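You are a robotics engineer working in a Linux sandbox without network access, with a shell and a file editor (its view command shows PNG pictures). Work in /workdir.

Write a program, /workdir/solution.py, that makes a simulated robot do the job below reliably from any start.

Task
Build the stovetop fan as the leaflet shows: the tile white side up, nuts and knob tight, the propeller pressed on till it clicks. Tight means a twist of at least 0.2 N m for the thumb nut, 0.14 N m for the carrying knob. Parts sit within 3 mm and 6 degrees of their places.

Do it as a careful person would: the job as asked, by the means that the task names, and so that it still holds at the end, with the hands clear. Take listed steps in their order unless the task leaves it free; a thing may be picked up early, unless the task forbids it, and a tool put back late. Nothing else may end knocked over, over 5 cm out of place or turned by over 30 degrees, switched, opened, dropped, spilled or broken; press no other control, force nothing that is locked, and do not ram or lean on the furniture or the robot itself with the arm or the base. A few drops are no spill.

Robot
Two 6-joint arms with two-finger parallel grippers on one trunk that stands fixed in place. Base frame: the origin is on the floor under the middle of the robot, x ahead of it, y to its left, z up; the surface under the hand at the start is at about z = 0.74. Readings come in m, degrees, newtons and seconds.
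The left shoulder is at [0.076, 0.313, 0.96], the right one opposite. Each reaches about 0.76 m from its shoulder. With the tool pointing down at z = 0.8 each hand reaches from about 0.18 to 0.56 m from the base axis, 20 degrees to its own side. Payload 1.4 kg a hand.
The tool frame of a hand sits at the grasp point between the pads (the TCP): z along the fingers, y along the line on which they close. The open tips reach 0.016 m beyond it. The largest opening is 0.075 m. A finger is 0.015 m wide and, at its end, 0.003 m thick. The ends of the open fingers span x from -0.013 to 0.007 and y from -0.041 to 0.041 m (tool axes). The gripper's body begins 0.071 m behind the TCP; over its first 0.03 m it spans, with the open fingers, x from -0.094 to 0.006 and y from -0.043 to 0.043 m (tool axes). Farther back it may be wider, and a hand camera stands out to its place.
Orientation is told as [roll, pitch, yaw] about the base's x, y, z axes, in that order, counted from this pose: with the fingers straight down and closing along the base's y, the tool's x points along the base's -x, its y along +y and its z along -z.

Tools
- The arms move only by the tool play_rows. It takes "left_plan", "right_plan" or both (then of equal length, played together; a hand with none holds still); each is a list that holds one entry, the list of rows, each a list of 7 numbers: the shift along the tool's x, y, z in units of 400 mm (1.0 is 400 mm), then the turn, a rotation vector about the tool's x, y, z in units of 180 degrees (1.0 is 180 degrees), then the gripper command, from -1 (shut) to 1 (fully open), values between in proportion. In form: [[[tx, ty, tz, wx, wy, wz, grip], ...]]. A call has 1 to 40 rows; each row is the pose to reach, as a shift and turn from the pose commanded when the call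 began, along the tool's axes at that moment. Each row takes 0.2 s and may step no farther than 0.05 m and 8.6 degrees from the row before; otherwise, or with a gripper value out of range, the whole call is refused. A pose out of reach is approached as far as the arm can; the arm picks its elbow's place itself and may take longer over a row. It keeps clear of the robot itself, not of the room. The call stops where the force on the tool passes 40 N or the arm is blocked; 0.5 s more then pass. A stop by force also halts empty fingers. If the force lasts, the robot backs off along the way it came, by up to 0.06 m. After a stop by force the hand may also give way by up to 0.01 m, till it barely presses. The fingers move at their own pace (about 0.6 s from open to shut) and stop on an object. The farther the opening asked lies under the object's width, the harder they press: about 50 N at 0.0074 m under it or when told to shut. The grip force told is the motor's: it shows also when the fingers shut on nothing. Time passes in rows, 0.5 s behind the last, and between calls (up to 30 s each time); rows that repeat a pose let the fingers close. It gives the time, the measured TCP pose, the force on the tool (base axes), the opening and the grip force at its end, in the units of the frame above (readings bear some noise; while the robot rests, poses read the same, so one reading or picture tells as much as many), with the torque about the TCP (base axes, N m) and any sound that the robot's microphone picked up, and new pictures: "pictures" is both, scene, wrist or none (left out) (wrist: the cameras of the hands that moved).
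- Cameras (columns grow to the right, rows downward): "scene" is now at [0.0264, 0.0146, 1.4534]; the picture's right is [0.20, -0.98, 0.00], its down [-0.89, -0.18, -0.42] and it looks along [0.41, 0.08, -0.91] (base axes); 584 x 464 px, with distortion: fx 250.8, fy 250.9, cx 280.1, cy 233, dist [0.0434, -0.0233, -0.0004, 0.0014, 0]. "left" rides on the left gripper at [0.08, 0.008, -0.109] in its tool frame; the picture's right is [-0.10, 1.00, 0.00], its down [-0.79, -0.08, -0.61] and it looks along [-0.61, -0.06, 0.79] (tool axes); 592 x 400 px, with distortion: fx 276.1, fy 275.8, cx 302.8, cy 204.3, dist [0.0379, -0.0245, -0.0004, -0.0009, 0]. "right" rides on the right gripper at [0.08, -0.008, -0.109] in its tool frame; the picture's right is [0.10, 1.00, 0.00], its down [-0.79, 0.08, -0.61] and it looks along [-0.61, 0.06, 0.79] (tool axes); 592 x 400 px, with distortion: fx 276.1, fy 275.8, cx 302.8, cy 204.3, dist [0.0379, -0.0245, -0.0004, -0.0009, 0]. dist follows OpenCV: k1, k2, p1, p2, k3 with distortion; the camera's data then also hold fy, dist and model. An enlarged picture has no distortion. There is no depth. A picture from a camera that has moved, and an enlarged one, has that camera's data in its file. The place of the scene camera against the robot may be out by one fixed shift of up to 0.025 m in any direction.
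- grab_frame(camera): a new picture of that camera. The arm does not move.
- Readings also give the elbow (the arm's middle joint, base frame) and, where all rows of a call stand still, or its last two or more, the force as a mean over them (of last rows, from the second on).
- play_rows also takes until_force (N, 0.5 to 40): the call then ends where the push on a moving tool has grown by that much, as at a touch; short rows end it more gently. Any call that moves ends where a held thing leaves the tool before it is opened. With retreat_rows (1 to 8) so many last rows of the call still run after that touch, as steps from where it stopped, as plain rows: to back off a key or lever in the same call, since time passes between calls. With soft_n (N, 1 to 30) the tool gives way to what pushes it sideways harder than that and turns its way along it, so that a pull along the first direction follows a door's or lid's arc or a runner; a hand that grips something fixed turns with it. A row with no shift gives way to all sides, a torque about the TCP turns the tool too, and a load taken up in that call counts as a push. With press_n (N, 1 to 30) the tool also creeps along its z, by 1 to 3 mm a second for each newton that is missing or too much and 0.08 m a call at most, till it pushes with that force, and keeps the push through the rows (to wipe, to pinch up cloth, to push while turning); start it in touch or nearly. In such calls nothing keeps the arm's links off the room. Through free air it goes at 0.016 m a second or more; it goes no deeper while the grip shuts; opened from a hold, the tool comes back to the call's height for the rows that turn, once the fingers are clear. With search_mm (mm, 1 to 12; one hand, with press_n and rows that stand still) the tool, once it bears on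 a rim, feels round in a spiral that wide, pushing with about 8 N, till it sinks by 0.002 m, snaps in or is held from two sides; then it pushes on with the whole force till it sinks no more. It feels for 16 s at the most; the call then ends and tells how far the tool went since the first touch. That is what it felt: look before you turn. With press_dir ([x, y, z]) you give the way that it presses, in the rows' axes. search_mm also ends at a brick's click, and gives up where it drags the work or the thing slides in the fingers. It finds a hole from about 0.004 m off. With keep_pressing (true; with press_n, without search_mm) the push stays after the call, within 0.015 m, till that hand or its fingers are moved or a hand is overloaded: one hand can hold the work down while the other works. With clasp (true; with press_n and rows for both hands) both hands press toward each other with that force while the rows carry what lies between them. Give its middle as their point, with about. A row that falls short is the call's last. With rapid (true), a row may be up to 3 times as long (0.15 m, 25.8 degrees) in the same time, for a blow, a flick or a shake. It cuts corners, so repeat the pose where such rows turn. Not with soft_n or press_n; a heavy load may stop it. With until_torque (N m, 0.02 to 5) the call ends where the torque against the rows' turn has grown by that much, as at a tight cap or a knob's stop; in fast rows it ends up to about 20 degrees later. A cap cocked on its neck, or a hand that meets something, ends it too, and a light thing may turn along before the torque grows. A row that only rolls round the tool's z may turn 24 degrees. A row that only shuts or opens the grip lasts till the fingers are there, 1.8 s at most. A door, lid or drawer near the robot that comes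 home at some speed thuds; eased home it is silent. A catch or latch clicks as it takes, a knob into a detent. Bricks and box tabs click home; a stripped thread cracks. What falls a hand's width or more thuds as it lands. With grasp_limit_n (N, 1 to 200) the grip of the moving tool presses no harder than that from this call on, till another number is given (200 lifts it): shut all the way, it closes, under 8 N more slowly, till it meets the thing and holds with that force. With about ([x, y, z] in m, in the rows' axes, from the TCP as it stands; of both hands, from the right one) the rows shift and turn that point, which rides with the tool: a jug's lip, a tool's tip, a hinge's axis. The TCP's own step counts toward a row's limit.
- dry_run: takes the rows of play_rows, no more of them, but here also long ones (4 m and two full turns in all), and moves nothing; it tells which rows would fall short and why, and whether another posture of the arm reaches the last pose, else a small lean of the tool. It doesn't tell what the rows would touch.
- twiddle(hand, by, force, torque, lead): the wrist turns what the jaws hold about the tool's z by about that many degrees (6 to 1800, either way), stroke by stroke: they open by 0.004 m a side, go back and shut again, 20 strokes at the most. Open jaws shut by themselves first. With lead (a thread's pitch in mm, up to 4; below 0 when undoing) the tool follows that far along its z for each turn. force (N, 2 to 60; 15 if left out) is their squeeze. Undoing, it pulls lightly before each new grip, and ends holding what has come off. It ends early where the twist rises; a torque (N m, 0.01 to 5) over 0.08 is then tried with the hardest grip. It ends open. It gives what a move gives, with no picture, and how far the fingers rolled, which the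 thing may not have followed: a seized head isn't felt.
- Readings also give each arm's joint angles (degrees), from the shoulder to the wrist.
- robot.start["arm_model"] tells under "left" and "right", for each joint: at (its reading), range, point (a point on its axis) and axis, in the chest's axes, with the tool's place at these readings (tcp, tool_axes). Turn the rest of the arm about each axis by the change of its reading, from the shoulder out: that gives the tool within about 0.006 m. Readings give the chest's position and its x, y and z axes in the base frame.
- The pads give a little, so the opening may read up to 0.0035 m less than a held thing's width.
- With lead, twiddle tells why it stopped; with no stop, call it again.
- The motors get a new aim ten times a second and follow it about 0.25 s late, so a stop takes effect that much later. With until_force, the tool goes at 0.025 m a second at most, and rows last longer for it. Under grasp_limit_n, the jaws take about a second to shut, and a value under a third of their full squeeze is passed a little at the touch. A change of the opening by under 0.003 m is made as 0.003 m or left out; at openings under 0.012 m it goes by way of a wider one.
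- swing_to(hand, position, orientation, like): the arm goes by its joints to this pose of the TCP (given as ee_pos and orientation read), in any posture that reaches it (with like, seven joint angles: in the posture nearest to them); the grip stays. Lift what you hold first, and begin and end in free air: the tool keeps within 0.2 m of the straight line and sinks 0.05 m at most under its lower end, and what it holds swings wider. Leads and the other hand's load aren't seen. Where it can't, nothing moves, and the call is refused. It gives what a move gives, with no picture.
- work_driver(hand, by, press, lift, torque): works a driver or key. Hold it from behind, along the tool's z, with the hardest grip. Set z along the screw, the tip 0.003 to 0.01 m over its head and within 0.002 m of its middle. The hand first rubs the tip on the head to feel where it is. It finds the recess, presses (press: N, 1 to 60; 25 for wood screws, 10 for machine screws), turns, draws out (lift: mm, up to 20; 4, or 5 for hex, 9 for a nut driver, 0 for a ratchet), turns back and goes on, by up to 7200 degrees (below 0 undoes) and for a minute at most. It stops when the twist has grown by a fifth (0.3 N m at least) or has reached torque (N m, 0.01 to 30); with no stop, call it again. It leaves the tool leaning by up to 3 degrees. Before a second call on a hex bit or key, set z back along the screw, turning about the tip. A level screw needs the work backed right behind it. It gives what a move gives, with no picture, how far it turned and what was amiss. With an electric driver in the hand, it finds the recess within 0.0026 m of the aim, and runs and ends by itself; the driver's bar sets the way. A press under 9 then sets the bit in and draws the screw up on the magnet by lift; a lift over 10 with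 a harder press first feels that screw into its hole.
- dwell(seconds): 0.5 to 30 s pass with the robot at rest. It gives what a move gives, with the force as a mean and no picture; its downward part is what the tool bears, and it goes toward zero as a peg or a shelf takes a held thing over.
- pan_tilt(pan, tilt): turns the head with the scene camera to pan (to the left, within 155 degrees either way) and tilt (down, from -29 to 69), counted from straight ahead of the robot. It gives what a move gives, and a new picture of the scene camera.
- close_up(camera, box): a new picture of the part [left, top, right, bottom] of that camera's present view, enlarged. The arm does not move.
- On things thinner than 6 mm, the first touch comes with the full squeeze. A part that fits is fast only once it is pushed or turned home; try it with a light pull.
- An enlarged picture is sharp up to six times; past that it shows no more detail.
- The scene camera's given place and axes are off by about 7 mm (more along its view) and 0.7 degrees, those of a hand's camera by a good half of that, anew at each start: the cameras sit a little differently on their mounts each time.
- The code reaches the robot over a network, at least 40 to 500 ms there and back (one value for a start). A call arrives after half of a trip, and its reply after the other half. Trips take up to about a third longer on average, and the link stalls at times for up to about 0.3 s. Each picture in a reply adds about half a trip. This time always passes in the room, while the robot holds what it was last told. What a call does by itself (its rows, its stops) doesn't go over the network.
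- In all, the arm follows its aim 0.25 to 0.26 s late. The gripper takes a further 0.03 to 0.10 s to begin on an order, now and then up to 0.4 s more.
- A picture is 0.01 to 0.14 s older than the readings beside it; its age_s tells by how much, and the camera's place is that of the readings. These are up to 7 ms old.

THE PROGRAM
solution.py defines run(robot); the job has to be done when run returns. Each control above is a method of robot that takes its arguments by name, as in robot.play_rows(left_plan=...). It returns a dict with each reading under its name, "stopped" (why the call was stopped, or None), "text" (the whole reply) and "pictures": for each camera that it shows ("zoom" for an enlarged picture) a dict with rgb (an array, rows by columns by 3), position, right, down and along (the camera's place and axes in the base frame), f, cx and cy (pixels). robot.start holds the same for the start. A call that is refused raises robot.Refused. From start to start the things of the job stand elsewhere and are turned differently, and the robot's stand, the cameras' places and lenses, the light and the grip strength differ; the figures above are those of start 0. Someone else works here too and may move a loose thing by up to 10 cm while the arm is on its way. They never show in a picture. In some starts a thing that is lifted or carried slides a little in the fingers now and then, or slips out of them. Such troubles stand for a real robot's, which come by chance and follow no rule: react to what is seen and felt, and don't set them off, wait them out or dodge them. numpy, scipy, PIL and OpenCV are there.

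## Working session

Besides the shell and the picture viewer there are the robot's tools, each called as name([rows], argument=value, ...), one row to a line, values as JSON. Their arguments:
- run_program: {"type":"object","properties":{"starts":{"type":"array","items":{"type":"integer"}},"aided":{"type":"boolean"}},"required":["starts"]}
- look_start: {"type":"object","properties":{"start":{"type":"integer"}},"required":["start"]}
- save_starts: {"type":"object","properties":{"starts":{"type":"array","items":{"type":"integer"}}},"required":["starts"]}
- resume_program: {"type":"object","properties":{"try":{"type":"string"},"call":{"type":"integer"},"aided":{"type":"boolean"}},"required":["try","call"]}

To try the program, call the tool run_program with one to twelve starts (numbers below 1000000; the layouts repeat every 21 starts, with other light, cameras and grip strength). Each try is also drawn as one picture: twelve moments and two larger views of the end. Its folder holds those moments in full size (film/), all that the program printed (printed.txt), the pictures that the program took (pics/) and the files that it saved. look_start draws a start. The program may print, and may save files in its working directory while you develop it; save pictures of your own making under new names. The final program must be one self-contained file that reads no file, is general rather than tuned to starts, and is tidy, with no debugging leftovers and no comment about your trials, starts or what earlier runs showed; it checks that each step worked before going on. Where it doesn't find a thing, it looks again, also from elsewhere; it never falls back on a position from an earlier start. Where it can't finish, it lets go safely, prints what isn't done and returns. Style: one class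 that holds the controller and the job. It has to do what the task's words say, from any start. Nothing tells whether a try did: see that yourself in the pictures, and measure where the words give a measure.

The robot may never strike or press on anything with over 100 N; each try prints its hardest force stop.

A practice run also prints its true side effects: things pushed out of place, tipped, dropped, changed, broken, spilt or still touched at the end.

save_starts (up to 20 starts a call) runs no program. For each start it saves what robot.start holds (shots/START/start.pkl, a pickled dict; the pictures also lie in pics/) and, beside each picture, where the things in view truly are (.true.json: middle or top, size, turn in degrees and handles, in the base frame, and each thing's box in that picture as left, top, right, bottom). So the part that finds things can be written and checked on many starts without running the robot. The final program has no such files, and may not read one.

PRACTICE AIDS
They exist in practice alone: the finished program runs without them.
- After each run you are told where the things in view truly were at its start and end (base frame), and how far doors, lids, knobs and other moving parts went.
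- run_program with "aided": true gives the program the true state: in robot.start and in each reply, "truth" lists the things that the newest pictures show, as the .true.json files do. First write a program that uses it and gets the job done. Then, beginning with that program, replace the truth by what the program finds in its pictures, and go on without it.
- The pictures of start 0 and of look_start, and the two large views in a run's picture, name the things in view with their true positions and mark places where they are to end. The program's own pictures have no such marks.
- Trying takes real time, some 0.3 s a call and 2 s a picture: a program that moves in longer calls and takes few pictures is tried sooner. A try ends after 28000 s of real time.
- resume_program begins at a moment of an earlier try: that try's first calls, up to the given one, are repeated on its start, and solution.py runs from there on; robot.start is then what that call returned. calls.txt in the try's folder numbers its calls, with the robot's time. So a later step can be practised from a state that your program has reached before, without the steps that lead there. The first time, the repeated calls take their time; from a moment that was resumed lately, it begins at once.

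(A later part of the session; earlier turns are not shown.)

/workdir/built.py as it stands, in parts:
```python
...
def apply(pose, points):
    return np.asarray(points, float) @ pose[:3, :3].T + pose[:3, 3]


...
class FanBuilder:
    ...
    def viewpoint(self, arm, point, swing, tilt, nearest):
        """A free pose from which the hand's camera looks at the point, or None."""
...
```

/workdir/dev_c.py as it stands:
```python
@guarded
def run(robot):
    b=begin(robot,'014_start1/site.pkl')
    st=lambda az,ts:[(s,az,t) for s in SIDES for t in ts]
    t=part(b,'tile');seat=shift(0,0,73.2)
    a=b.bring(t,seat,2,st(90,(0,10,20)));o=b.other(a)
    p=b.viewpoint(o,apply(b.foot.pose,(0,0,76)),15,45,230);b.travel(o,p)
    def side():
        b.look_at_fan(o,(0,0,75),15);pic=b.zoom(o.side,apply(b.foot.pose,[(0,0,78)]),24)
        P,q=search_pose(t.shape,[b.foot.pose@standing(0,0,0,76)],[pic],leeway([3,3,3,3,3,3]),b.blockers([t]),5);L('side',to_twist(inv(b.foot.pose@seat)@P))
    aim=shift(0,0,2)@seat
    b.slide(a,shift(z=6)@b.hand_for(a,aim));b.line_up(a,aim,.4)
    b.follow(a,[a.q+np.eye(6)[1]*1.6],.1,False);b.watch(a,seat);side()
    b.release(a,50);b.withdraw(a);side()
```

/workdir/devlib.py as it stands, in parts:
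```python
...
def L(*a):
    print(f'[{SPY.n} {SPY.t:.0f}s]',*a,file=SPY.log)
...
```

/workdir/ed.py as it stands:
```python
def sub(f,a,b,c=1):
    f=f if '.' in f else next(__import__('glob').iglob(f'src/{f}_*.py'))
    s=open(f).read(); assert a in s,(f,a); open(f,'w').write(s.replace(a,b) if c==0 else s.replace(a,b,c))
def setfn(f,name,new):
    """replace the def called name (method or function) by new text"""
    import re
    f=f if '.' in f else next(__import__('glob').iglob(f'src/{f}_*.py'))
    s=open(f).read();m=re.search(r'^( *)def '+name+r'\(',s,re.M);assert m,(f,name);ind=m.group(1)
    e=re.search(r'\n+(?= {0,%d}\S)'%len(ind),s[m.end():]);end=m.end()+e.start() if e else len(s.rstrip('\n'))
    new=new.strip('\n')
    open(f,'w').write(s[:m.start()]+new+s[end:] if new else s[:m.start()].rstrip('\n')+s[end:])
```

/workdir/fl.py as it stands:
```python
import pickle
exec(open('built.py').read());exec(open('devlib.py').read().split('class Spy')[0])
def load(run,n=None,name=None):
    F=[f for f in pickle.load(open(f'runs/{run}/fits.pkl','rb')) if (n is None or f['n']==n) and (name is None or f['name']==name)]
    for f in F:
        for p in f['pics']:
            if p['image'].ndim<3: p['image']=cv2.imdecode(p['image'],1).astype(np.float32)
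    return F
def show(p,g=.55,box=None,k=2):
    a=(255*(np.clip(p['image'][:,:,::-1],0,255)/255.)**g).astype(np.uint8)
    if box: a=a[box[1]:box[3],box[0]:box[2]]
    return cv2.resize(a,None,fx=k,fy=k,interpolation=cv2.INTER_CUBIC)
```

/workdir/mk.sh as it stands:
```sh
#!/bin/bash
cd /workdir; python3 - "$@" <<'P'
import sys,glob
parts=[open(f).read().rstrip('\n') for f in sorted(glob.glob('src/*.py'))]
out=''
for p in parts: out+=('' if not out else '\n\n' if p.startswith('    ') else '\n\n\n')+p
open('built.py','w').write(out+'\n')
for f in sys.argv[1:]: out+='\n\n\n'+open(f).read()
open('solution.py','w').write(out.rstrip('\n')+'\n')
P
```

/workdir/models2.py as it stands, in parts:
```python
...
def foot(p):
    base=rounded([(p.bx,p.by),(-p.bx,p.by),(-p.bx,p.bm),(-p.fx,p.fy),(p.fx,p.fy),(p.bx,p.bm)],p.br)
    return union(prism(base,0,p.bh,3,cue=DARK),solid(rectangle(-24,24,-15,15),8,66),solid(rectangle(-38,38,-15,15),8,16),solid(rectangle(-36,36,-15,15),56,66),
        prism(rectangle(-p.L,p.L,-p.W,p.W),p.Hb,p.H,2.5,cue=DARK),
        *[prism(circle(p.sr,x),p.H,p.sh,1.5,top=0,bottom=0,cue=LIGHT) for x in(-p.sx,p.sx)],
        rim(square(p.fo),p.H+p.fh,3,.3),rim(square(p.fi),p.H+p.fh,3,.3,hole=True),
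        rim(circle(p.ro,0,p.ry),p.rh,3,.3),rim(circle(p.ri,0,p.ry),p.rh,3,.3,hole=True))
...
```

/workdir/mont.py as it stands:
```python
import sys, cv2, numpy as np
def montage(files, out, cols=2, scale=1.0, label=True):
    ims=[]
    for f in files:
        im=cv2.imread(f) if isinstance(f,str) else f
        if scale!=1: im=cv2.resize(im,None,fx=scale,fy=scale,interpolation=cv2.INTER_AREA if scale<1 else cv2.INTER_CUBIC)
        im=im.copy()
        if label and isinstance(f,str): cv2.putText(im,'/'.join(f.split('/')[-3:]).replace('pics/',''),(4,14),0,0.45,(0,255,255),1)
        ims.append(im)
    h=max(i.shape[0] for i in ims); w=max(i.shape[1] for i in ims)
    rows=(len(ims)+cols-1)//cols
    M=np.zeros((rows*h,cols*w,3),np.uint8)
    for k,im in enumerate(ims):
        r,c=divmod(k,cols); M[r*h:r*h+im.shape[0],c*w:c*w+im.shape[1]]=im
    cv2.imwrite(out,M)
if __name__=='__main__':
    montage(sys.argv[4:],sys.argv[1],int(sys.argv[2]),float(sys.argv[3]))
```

View /workdir/tmp/m.png

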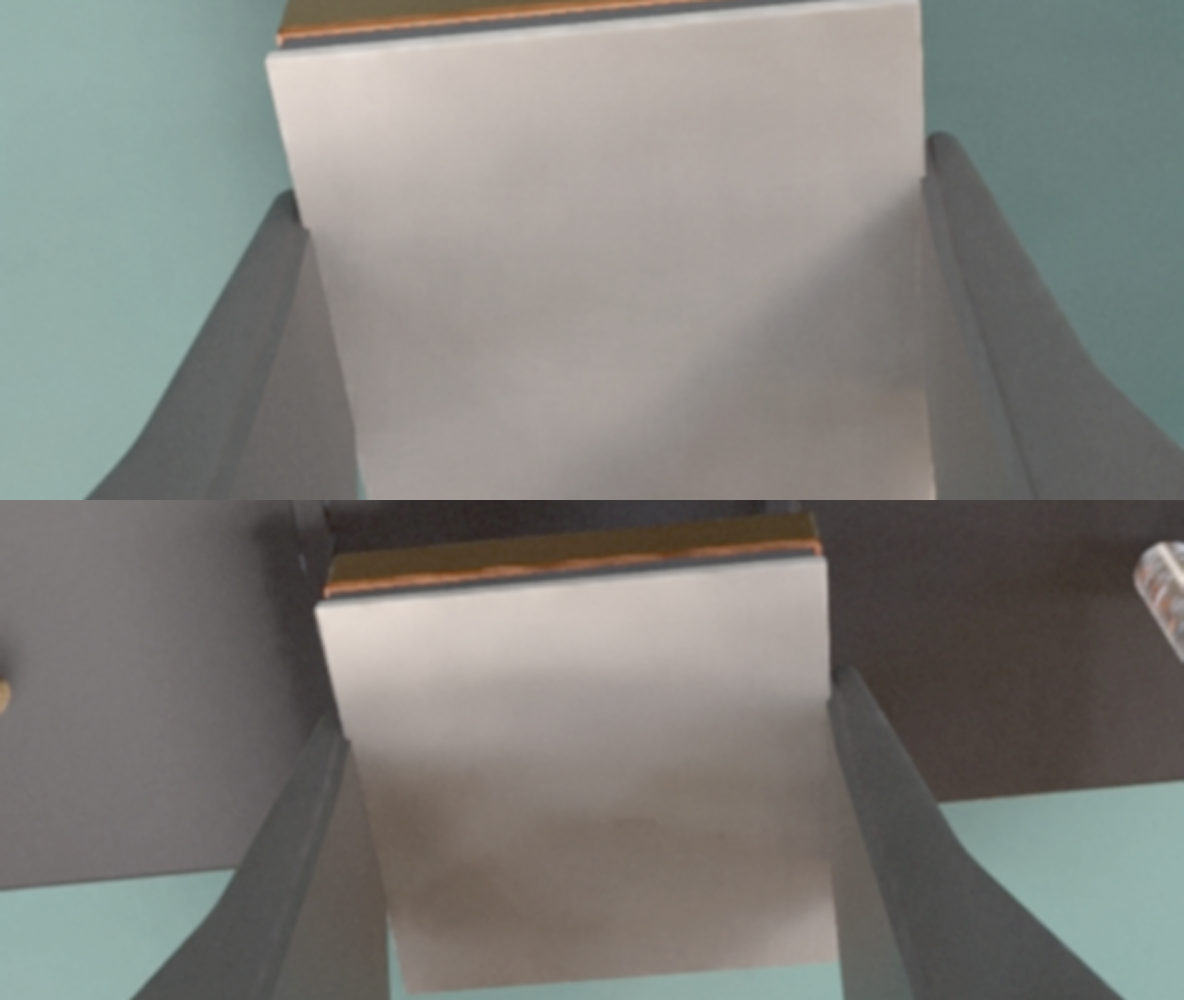

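```bash
cd /workdir && python3 - <<'E'
from ed import *
sub('dev_c.py','p=b.viewpoint(o,apply(b.foot.pose,(0,0,76)),15,45,230);','p=next(p for ti in (42,35,28,20) for sw in (15,30,0,45) for p in [b.viewpoint(o,apply(b.foot.pose,(0,0,76)),sw,ti,230)] if p is not None);L(p);')
E
./mk.sh devlib.py dev_c.py
```

```text
(no output)
```

resume_program(try="014_start1", call=91)

```text
start 1: the program ran to its end; ended at 215 s after 36 calls; force stops 0; side effects: none; picture: runs/022_start1/film.png
truly, at the start (base frame, m): fan foot middle [0.314, -0.025, 0.791], turned -60.0 degrees; round thermometer middle [0.57, -0.135, 0.747], turned -151.0 degrees; thermo tile middle [0.479, 0.093, 0.745], turned -38.0 degrees; finned block middle [0.587, 0.217, 0.79], turned -105.0 degrees; fan motor middle [0.453, -0.207, 0.755], turned -101.0 degrees; insulating spacer middle [0.545, 0.029, 0.745], turned 3.0 degrees; insulating spacer middle [0.477, 0.157, 0.745], turned 69.0 degrees; thumb nut middle [0.508, -0.279, 0.747], turned -176.0 degrees; thumb nut middle [0.381, -0.318, 0.747], turned 40.0 degrees; carrying knob middle [0.672, -0.027, 0.754], turned -23.0 degrees; propeller middle [0.539, -0.455, 0.755], turned 47.0 degrees
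truly, at the end (base frame, m): fan foot middle [0.287, 0.01, 0.791], turned -89.0 degrees; round thermometer middle [0.57, -0.135, 0.747], turned -151.0 degrees; thermo tile middle [0.305, 0.009, 0.82], turned 2.0 degrees; finned block middle [0.587, 0.217, 0.79], turned -105.0 degrees; fan motor middle [0.453, -0.207, 0.755], turned -101.0 degrees; insulating spacer middle [0.545, 0.029, 0.745], turned 3.0 degrees; insulating spacer middle [0.477, 0.157, 0.745], turned 69.0 degrees; thumb nut middle [0.508, -0.279, 0.747], turned -176.0 degrees; carrying knob middle [0.672, -0.027, 0.754], turned -23.0 degrees; propeller middle [0.539, -0.455, 0.755], turned 47.0 degrees
```

```bash
cd /workdir && ./lg 022 430; python3 - <<'E'
exec(open('/workdir/fl.py').read())
from mont import montage
F=load('022_start1',None,'tile')[-2:]
montage([show(f['pics'][0],box=(0,80,592,330),k=2) for f in F],'tmp/m.png',1)
E
```

```text
[105 186s] WATCH tile [-3.35  0.22 23.64] tilt [0.7 0.7] yaw -179.8 w 39.3 q 0.85
[105 186s] [[  -0.29   -0.92    0.26  248.84]
 [  -0.69    0.39    0.62 -137.87]
 [  -0.67    0.     -0.74  841.45]
 [   0.      0.      0.      1.  ]]
[109 196s] WATCH tile [-0.91 -1.53  2.8 ] tilt [0.5 0.4] yaw -179.7 w 39.3 q 0.86
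[112 199s] WATCH tile [-0.98 -1.22  3.04] tilt [0.4 0.3] yaw 179.6 w 39.3 q 0.86
[115 201s] WATCH tile [1.67 1.42 5.18] tilt [ 0.  -0.1] yaw 179.5 w 39.3 q 0.86
[118 205s] WATCH tile [0.79 0.53 3.56] tilt [ 0.2 -0.3] yaw 179.5 w 39.3 q 0.86
[121 205s] side [-0.64  0.69  2.76 -1.15  1.96 -0.48]
[127 213s] side [ 3.11 -0.2   1.99 -0.28 -2.32  2.8 ]
```

View /workdir/tmp/m.png

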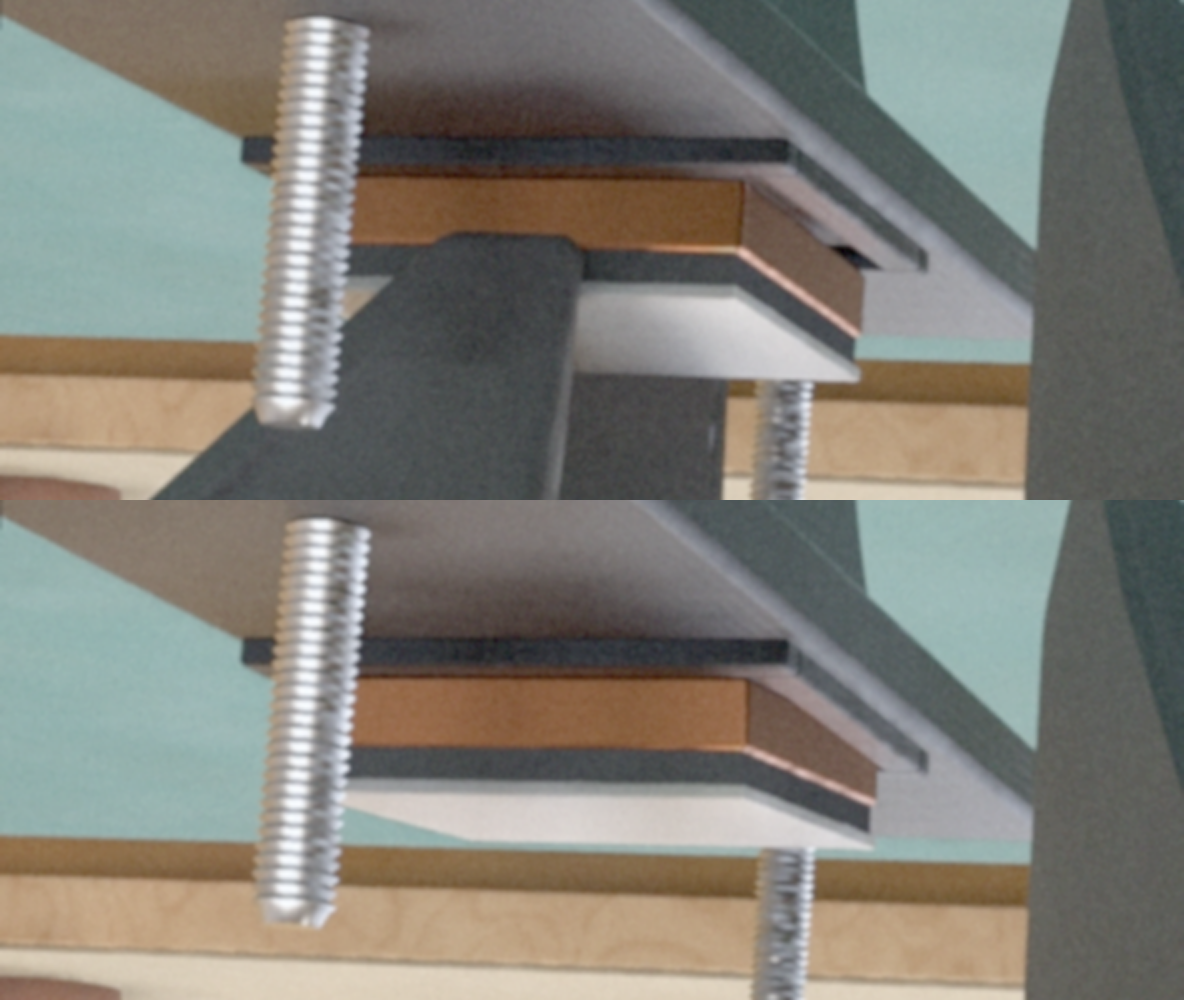

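```bash
cd /workdir && ls && wc -l src/*.py
```

```text
__pycache__
ba.py
ba2.py
ba_f.py
built.py
cal1.py
cal2.py
dev_a.py
dev_b.py
dev_c.py
dev_data.py
dev_servo.py
devlib.py
ed.py
feas.py
fl.py
kin.py
lg
mk.sh
mock.py
models2.py
models_cal.py
mont.py
pics
plot.py
runs
shots
solution.py
src
start0
t.py
tmp
views.py
   81 src/a_geometry.py
  122 src/b_shapes.py
   94 src/c_parts.py
  221 src/d_vision.py
   70 src/e_arms.py
   84 src/f_gripper.py
  189 src/k_motion.py
  150 src/l_looking.py
  142 src/m_handling.py
  106 src/n_fitting.py
 1259 total
```

```bash
cd /workdir && cat src/a_geometry.py src/b_shapes.py src/c_parts.py
```

```text
"""Builds the stovetop fan. Lengths are in mm, angles in degrees, poses are 4 x 4 matrices."""
import itertools
from collections import namedtuple
from types import SimpleNamespace

import cv2
import numpy as np
from scipy.optimize import least_squares
from scipy.spatial import ConvexHull
from scipy.spatial.distance import cdist
from scipy.spatial.transform import Rotation

TABLE = 740.0
X, Y, Z = np.eye(3)


# ---------------------------------------------------------------- poses

def shift(x=0.0, y=0.0, z=0.0):
    pose = np.eye(4)
    pose[:3, 3] = x, y, z
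    return pose


def turn(axis, degrees):
    return from_twist(np.r_[0, 0, 0, np.asarray(axis, float) * degrees])


def from_twist(twist):
    """The pose that a shift and a rotation vector stand for."""
    pose = shift(*twist[:3])
    pose[:3, :3] = cv2.Rodrigues(np.radians(twist[3:]))[0]
    return pose


def to_twist(pose):
    return np.r_[pose[:3, 3], Rotation.from_matrix(pose[:3, :3]).as_rotvec(degrees=True)]


def inv(pose):
    return np.linalg.inv(pose)


def apply(pose, points):
    return np.asarray(points, float) @ pose[:3, :3].T + pose[:3, 3]


def unit(vectors):
    vectors = np.asarray(vectors, float)
    return vectors / (np.linalg.norm(vectors, axis=-1, keepdims=True) + 1e-12)


def wrap(degrees, period=360.0):
    return (degrees + period / 2) % period - period / 2


def heading(vector):
    return float(np.degrees(np.arctan2(vector[1], vector[0])))


def angle_between(a, b):
    return float(np.degrees(np.arccos(np.clip(unit(a) @ unit(b), -1, 1))))


def align(a, b):
    """The smallest rotation that takes direction a to direction b."""
    return turn(unit(np.cross(a, b)), angle_between(a, b))


def standing(x, y, yaw, z=TABLE):
    return shift(x, y, z) @ turn(Z, yaw)


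def upright(pose, z=None):
    """The pose without its tilt."""
    return standing(*pose[:2, 3], heading(pose[:3, 0]), pose[2, 3] if z is None else z)


def blend(a, b, share):
    """The pose that lies the given share of the way from a to b."""
    return a @ from_twist(to_twist(inv(a) @ b) * share)
# ---------------------------------------------------------------- shapes
# A shape holds convex solids (as planes, for what hides what) and points on its edges. Each edge
# point has a tangent, the normals of its two faces, a weight, the share of that weight which is
# left when both faces show, and a colour cue: the weights on log R, G and B whose sum is greater
# inside the outline than outside.

ANY, DARK, LIGHT, WARM = (0, 0, 0), (-.3, -.4, -.3), (1, -.3, -.3), (1, -.5, -.5)
EDGE_FIELDS = ("point", "tangent", "face1", "face2", "crease", "weight", "cue")


def circle(radius, x=0.0, y=0.0):
    angles = np.radians(np.arange(0, 360, 4))
    return np.c_[x + radius * np.cos(angles), y + radius * np.sin(angles)]


def rectangle(x0, x1, y0, y1):
    return np.array([[x0, y0], [x1, y0], [x1, y1], [x0, y1]], float)


def rounded(corners, radius):
    """A convex counter-clockwise outline with its corners rounded off."""
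    corners, points = np.asarray(corners, float), []
    for before, corner, after in zip(np.roll(corners, 1, 0), corners, np.roll(corners, -1, 0)):
        a, b = unit(corner - before), unit(after - corner)
        bend = np.radians(wrap(heading(b) - heading(a)))
        centre = corner - a * radius * np.tan(bend / 2) + radius * np.array([-a[1], a[0]])
        angles = np.radians(heading(a) - 90) + np.linspace(0, bend, 7)
        points += list(centre + radius * np.c_[np.cos(angles), np.sin(angles)])
    return np.array(points)


def edge_points(point, tangent, face1, face2, weight, cue, crease=.4):
    count = len(point)
    values = (point, tangent, face1, face2, crease, weight, cue)
    widths = (3, 3, 3, 3, 0, 0, 3)
    shape = {name: np.broadcast_to(np.asarray(value, float), (count, 3) if width else (count,))
             for name, value, width in zip(EDGE_FIELDS, values, widths)}
    return dict(shape, solids=[])


NOTHING = edge_points(np.zeros((0, 3)), X, X, X, 0, ANY)


def outline_sides(outline):
    sides = np.roll(outline, -1, 0) - outline
    along = np.c_[unit(sides), np.zeros(len(sides))]
    return np.linalg.norm(sides, axis=1), along, np.cross(along, Z)


def rim(outline, z, step, weight=1.0, cue=ANY, up=1, hole=False, crease=.4):
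    """The edge where an outline's wall meets a flat face that looks up or down."""
    lengths, along, outward = outline_sides(outline)
    ends = np.cumsum(lengths)
    count = max(6, int(ends[-1] / step + .37))
    way = (np.arange(count) + .5) * ends[-1] / count
    k = np.searchsorted(ends, way)
    point = np.c_[outline[k], np.full(count, z)] + along[k] * (way - ends[k] + lengths[k])[:, None]
    return edge_points(point, along[k], up * Z, outward[k] * (-1 if hole else 1), weight, cue, crease)


def solid(outline, z0, z1):
    """A convex prism that hides things but has no edges to look for."""
    coarse = outline[::max(1, len(outline) // 14)]
    outward = outline_sides(coarse)[2]
    planes = np.c_[outward, -np.sum(outward[:, :2] * coarse, 1)]
    return dict(NOTHING, solids=[np.r_[planes, [[0, 0, 1, -z1], [0, 0, -1, z0]]]])


def prism(outline, z0, z1, step, top=1.0, bottom=1.0, sides=1.0, cue=ANY):
    """A convex prism; top, bottom and sides tell how much these edges count."""
    parts = [solid(outline, z0, z1)]
    if top:
        parts.append(rim(outline, z1, step, top, cue))
    if bottom:
        parts.append(rim(outline, z0, step, bottom, cue, up=-1))
    if sides:
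        outward = outline_sides(outline)[2]
        count = max(1, int((z1 - z0) / step + .37))
        heights = z0 + (np.arange(count) + .5) * (z1 - z0) / count
        k = np.repeat(np.arange(len(outline)), count)
        face1, face2 = outward[k - 1], outward[k]
        parts.append(edge_points(np.c_[outline[k], np.tile(heights, len(outline))], Z, face1, face2,
                                 sides, cue, crease=.4 * (np.sum(face1 * face2, 1) < .85)))
    return union(*parts)


def hull(corners):
    """The convex solid round some corners."""
    return dict(NOTHING, solids=[np.unique(ConvexHull(corners).equations.round(6), axis=0)])


def rounded_box(halves, radius, step, cue):
    parts = []
    for k in range(3):
        a, b, c = np.roll(halves, -k)
        edges = prism(rounded(rectangle(-a, a, -b, b), radius), radius - c, c - radius, step, 0, 0, cue=cue)
        parts.append(moved(edges, turn(unit([1, 1, 1]), 120 * k)))
    return union(*parts)


def union(*shapes):
    merged = {name: np.concatenate([shape[name] for shape in shapes]) for name in EDGE_FIELDS}
    return dict(merged, solids=[planes for shape in shapes for planes in shape["solids"]])


def moved(shape, pose):
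    turned = {name: shape[name] @ pose[:3, :3].T for name in ("tangent", "face1", "face2")}
    return dict(shape, **turned, point=apply(pose, shape["point"]),
                solids=[planes @ inv(pose) for planes in shape["solids"]])


def hidden(points, eye, solids, margin):
    """Which points lie behind one of the solids, each grown by the margin."""
    result = np.zeros(len(points), bool)
    for planes in solids:
        start = points @ planes[:, :3].T + planes[:, 3] - margin
        rate = (eye - points) @ planes[:, :3].T
        crossing = -start / np.where(np.abs(rate) < 1e-9, 1e-9, rate)
        enter = np.where(rate < 0, crossing, 0).max(1)
        leave = np.where(rate >= 0, crossing, 1).min(1)
        result |= np.maximum(enter, 0) < np.minimum(leave, 1)
    return result
# ---------------------------------------------------------------- the parts
# Each part's origin is on its underside; the front of the fan is -y.

def square(half):
    return rectangle(-half, half, -half, half)


def foot_shape():
    base = rounded([(64.9, 49.9), (-64.9, 49.9), (-64.9, -30), (-40, -86.8), (40, -86.8), (64.9, -30)], 14)
    return union(prism(base, 0, 7, 3, cue=DARK), solid(rectangle(-24, 24, -15, 15), 8, 66),
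                 solid(rectangle(-38, 38, -15, 15), 8, 16), solid(rectangle(-36, 36, -15, 15), 56, 66),
                 prism(rectangle(-74.7, 74.7, -25.7, 25.7), 66.5, 73.2, 2.5, cue=DARK),
                 *[prism(circle(3, x), 73.2, 102, 1.5, top=0, bottom=0, cue=LIGHT) for x in (-60, 60)],
                 rim(square(23.6), 75.2, 3, .3), rim(square(23.6), 73.2, 3, .3, up=-1), rim(square(20.6), 75.2, 3, .3, hole=True),
                 rim(circle(23.1, 0, -57.9), 11.1, 3, .3), rim(circle(20, 0, -57.9), 11.1, 3, .3, hole=True))


def block_shape():
    fins = [rim(rectangle(x - 1.2, x + 1.2, -25.9, 25.9), 87.7, 3, .5) for x in np.linspace(-22.7, 22.7, 7)]
    lips = [prism(rectangle(x - 3.7, x + 3.7, -32.7, -29.5), 39.4, 69, 2, bottom=0, cue=DARK) for x in (-19.7, 19.7)]
    return union(prism(rectangle(-75, 75, -26, 26), 0, 6.2, 2.5, bottom=.3, sides=.3),
                 *[rim(circle(3.4, x), 6.2, 1.2, hole=True) for x in (-60, 60)],
                 prism(rectangle(-23.9, 23.9, -25.9, 25.9), 6.2, 87.4, 3, top=0, bottom=0, sides=.4), *fins,
                 prism(rectangle(-23.8, 23.8, -9, 9), 87.7, 91.4, 2, bottom=0, sides=0),
                 prism(circle(2.9), 91.4, 100, 1.5, top=0, bottom=0, sides=.4), *lips,
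                 prism(rectangle(-23.4, 23.4, -32.7, -25.9), 36, 39.4, 2, cue=DARK))


def motor_shape():
    shaft = union(prism(circle(1.8), 29, 42.5, 1, top=.3, bottom=0, sides=.3), rim(circle(5), 29, 1, .5))
    return union(prism(rectangle(-18.8, 18.8, -2, 0), 1, 29, 1.2, top=.6, bottom=0, sides=.15),
                 moved(rounded_box([14.8, 12.1, 15], 2.5, 1.2, WARM), shift(0, -14.5, 15)),
                 moved(shaft, shift(z=15) @ turn(X, 90)))


def propeller_shape():
    side = np.c_[[10, 25, 40, 52, 64, 74, 78, 79.2], [5.5, 10.8, 16.5, 19.2, 17.9, 15.5, 10.1, 5]]
    blade = prism(np.r_[side * [1, -1], side[::-1]], -.5, .5, 3, sides=0, cue=WARM)
    blade = moved(dict(blade, crease=0 * blade["crease"]), shift(z=7.4) @ turn(X, 17.6))
    return union(*[moved(blade, turn(Z, angle)) for angle in (0, 90, 180, 270)],
                 prism(circle(10.4), 0, 25.5, 1, top=0, bottom=.3, cue=DARK),
                 rim(circle(10.4), 25.5, 1, cue=DARK, crease=0), rim(circle(6.5), 29.3, 1, .5, cue=DARK, crease=0))


def kind(shape, colour, spread, size, middle, period, width, grip, floor, azimuths=range(0, 360, 15), pad=(0, 0, 11)):
    """A kind of part. It shows as a patch of that colour and size round its middle, and looks the
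    same after a turn by its period (0: any turn). It is that wide where it is gripped, with the
    tool's point pad at its point grip, the finger tips above its floor, from one of the azimuths."""
    return SimpleNamespace(shape=shape, colour=colour, spread=spread, size=size, middle=np.array(middle, float),
                           period=period, width=width, grip=grip, floor=floor, azimuths=azimuths, pad=np.array(pad),
                           opening=min(75, width + 30))


WHITE, BRASS = (.29, -.03, .5), (.52, .6, -.05)
KINDS = {
    "foot": kind(foot_shape(), (.33, -.04, -.85), (.15, .12, .3), 110, (0, -8, 40), 360,
                 51.4, (0, 0, 70), 50, (0, 180), (-4, 0, 3)),
    "propeller": kind(propeller_shape(), BRASS, (.15, .2, .45), 150, (0, 0, 8), 90, 20.8, (0, 0, 19), 13),
    "block": kind(block_shape(), (.36, .07, .05), (.15, .15, .3), 100, (0, 0, 35), 360,
                  49.8, (0, 0, 79), 70, (0, 90, 180, 270), (-2, 0, 7)),
    "motor": kind(motor_shape(), (1.07, .08, -.5), (.25, .15, .4), 34, (0, -14, 20), 360,
                  30, (0, -17, 15), 4, (90,), (0, 0, 10)),
    "tile": kind(union(prism(square(20.1), 9, 9.6, 1.5, bottom=0, sides=0, cue=LIGHT),
                       prism(square(19.8), 0, 6, 1.5, top=0, cue=WARM), solid(square(19), 6, 9)),
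                 WHITE, (.15, .12, .25), 40, (0, 0, 9), 90, 40, (0, 0, 7), 4.5, (0, 90, 180, 270)),
    "thermometer": kind(union(prism(circle(18.85), 0, 13, 1.5, top=0, cue=WARM),
                              rim(circle(16.5), 14.1, 1.2, 2.5, cue=LIGHT)),
                        WHITE, (.18, .18, .25), 34, (0, 0, 14), 0, 38, (0, 0, 10), 6),
    "knob": kind(union(prism(circle(9), 0, 13.5, 1, top=0, cue=WARM), prism(circle(14.9), 13.5, 25.1, 1, cue=WARM)),
                 (.5, .25, .15), (.13, .13, .3), 32, (0, 0, 21), 0, 30, (0, 0, 18), 12),
    "spacer": kind(union(prism(circle(10.95), .3, 9.5, .9, cue=WARM), rim(circle(3.45), 9.5, .9, hole=True)),
                   (.78, .43, -.2), (.13, .15, .3), 22, (0, 0, 7), 0, 22, (0, 0, 7), 2),
    "nut": kind(union(prism(circle(13.35), 4, 12.9, 1, cue=WARM), rim(circle(3.1), 14, .7, hole=True)),
                BRASS, (.2, .27, .45), 27, (0, 0, 11), 0, 26.7, (0, 0, 8), 3),
}


Way = namedtuple("Way", "side azimuth tilt")    # a way to grip a part


def grasp(kind, way):
    """The tool's pose in a part's frame when it grips the part."""
    pose = shift(*kind.grip) @ pointing(way.azimuth, way.tilt) @ shift(*-kind.pad)
    return shift(z=max(0, kind.floor - apply(pose, [7, 0, 16])[2])) @ pose


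def centred(in_hand, hold):
    """A part's pose in the hand once the pads have drawn it to their middle and square to them."""
    return from_twist(to_twist(in_hand @ hold) * [1, 0, 1, 0, 1, 0]) @ inv(hold)


def backed(tool):
    """The pose from which the tool comes to a grip."""
    return shift(z=20) @ tool @ shift(z=-20)
```

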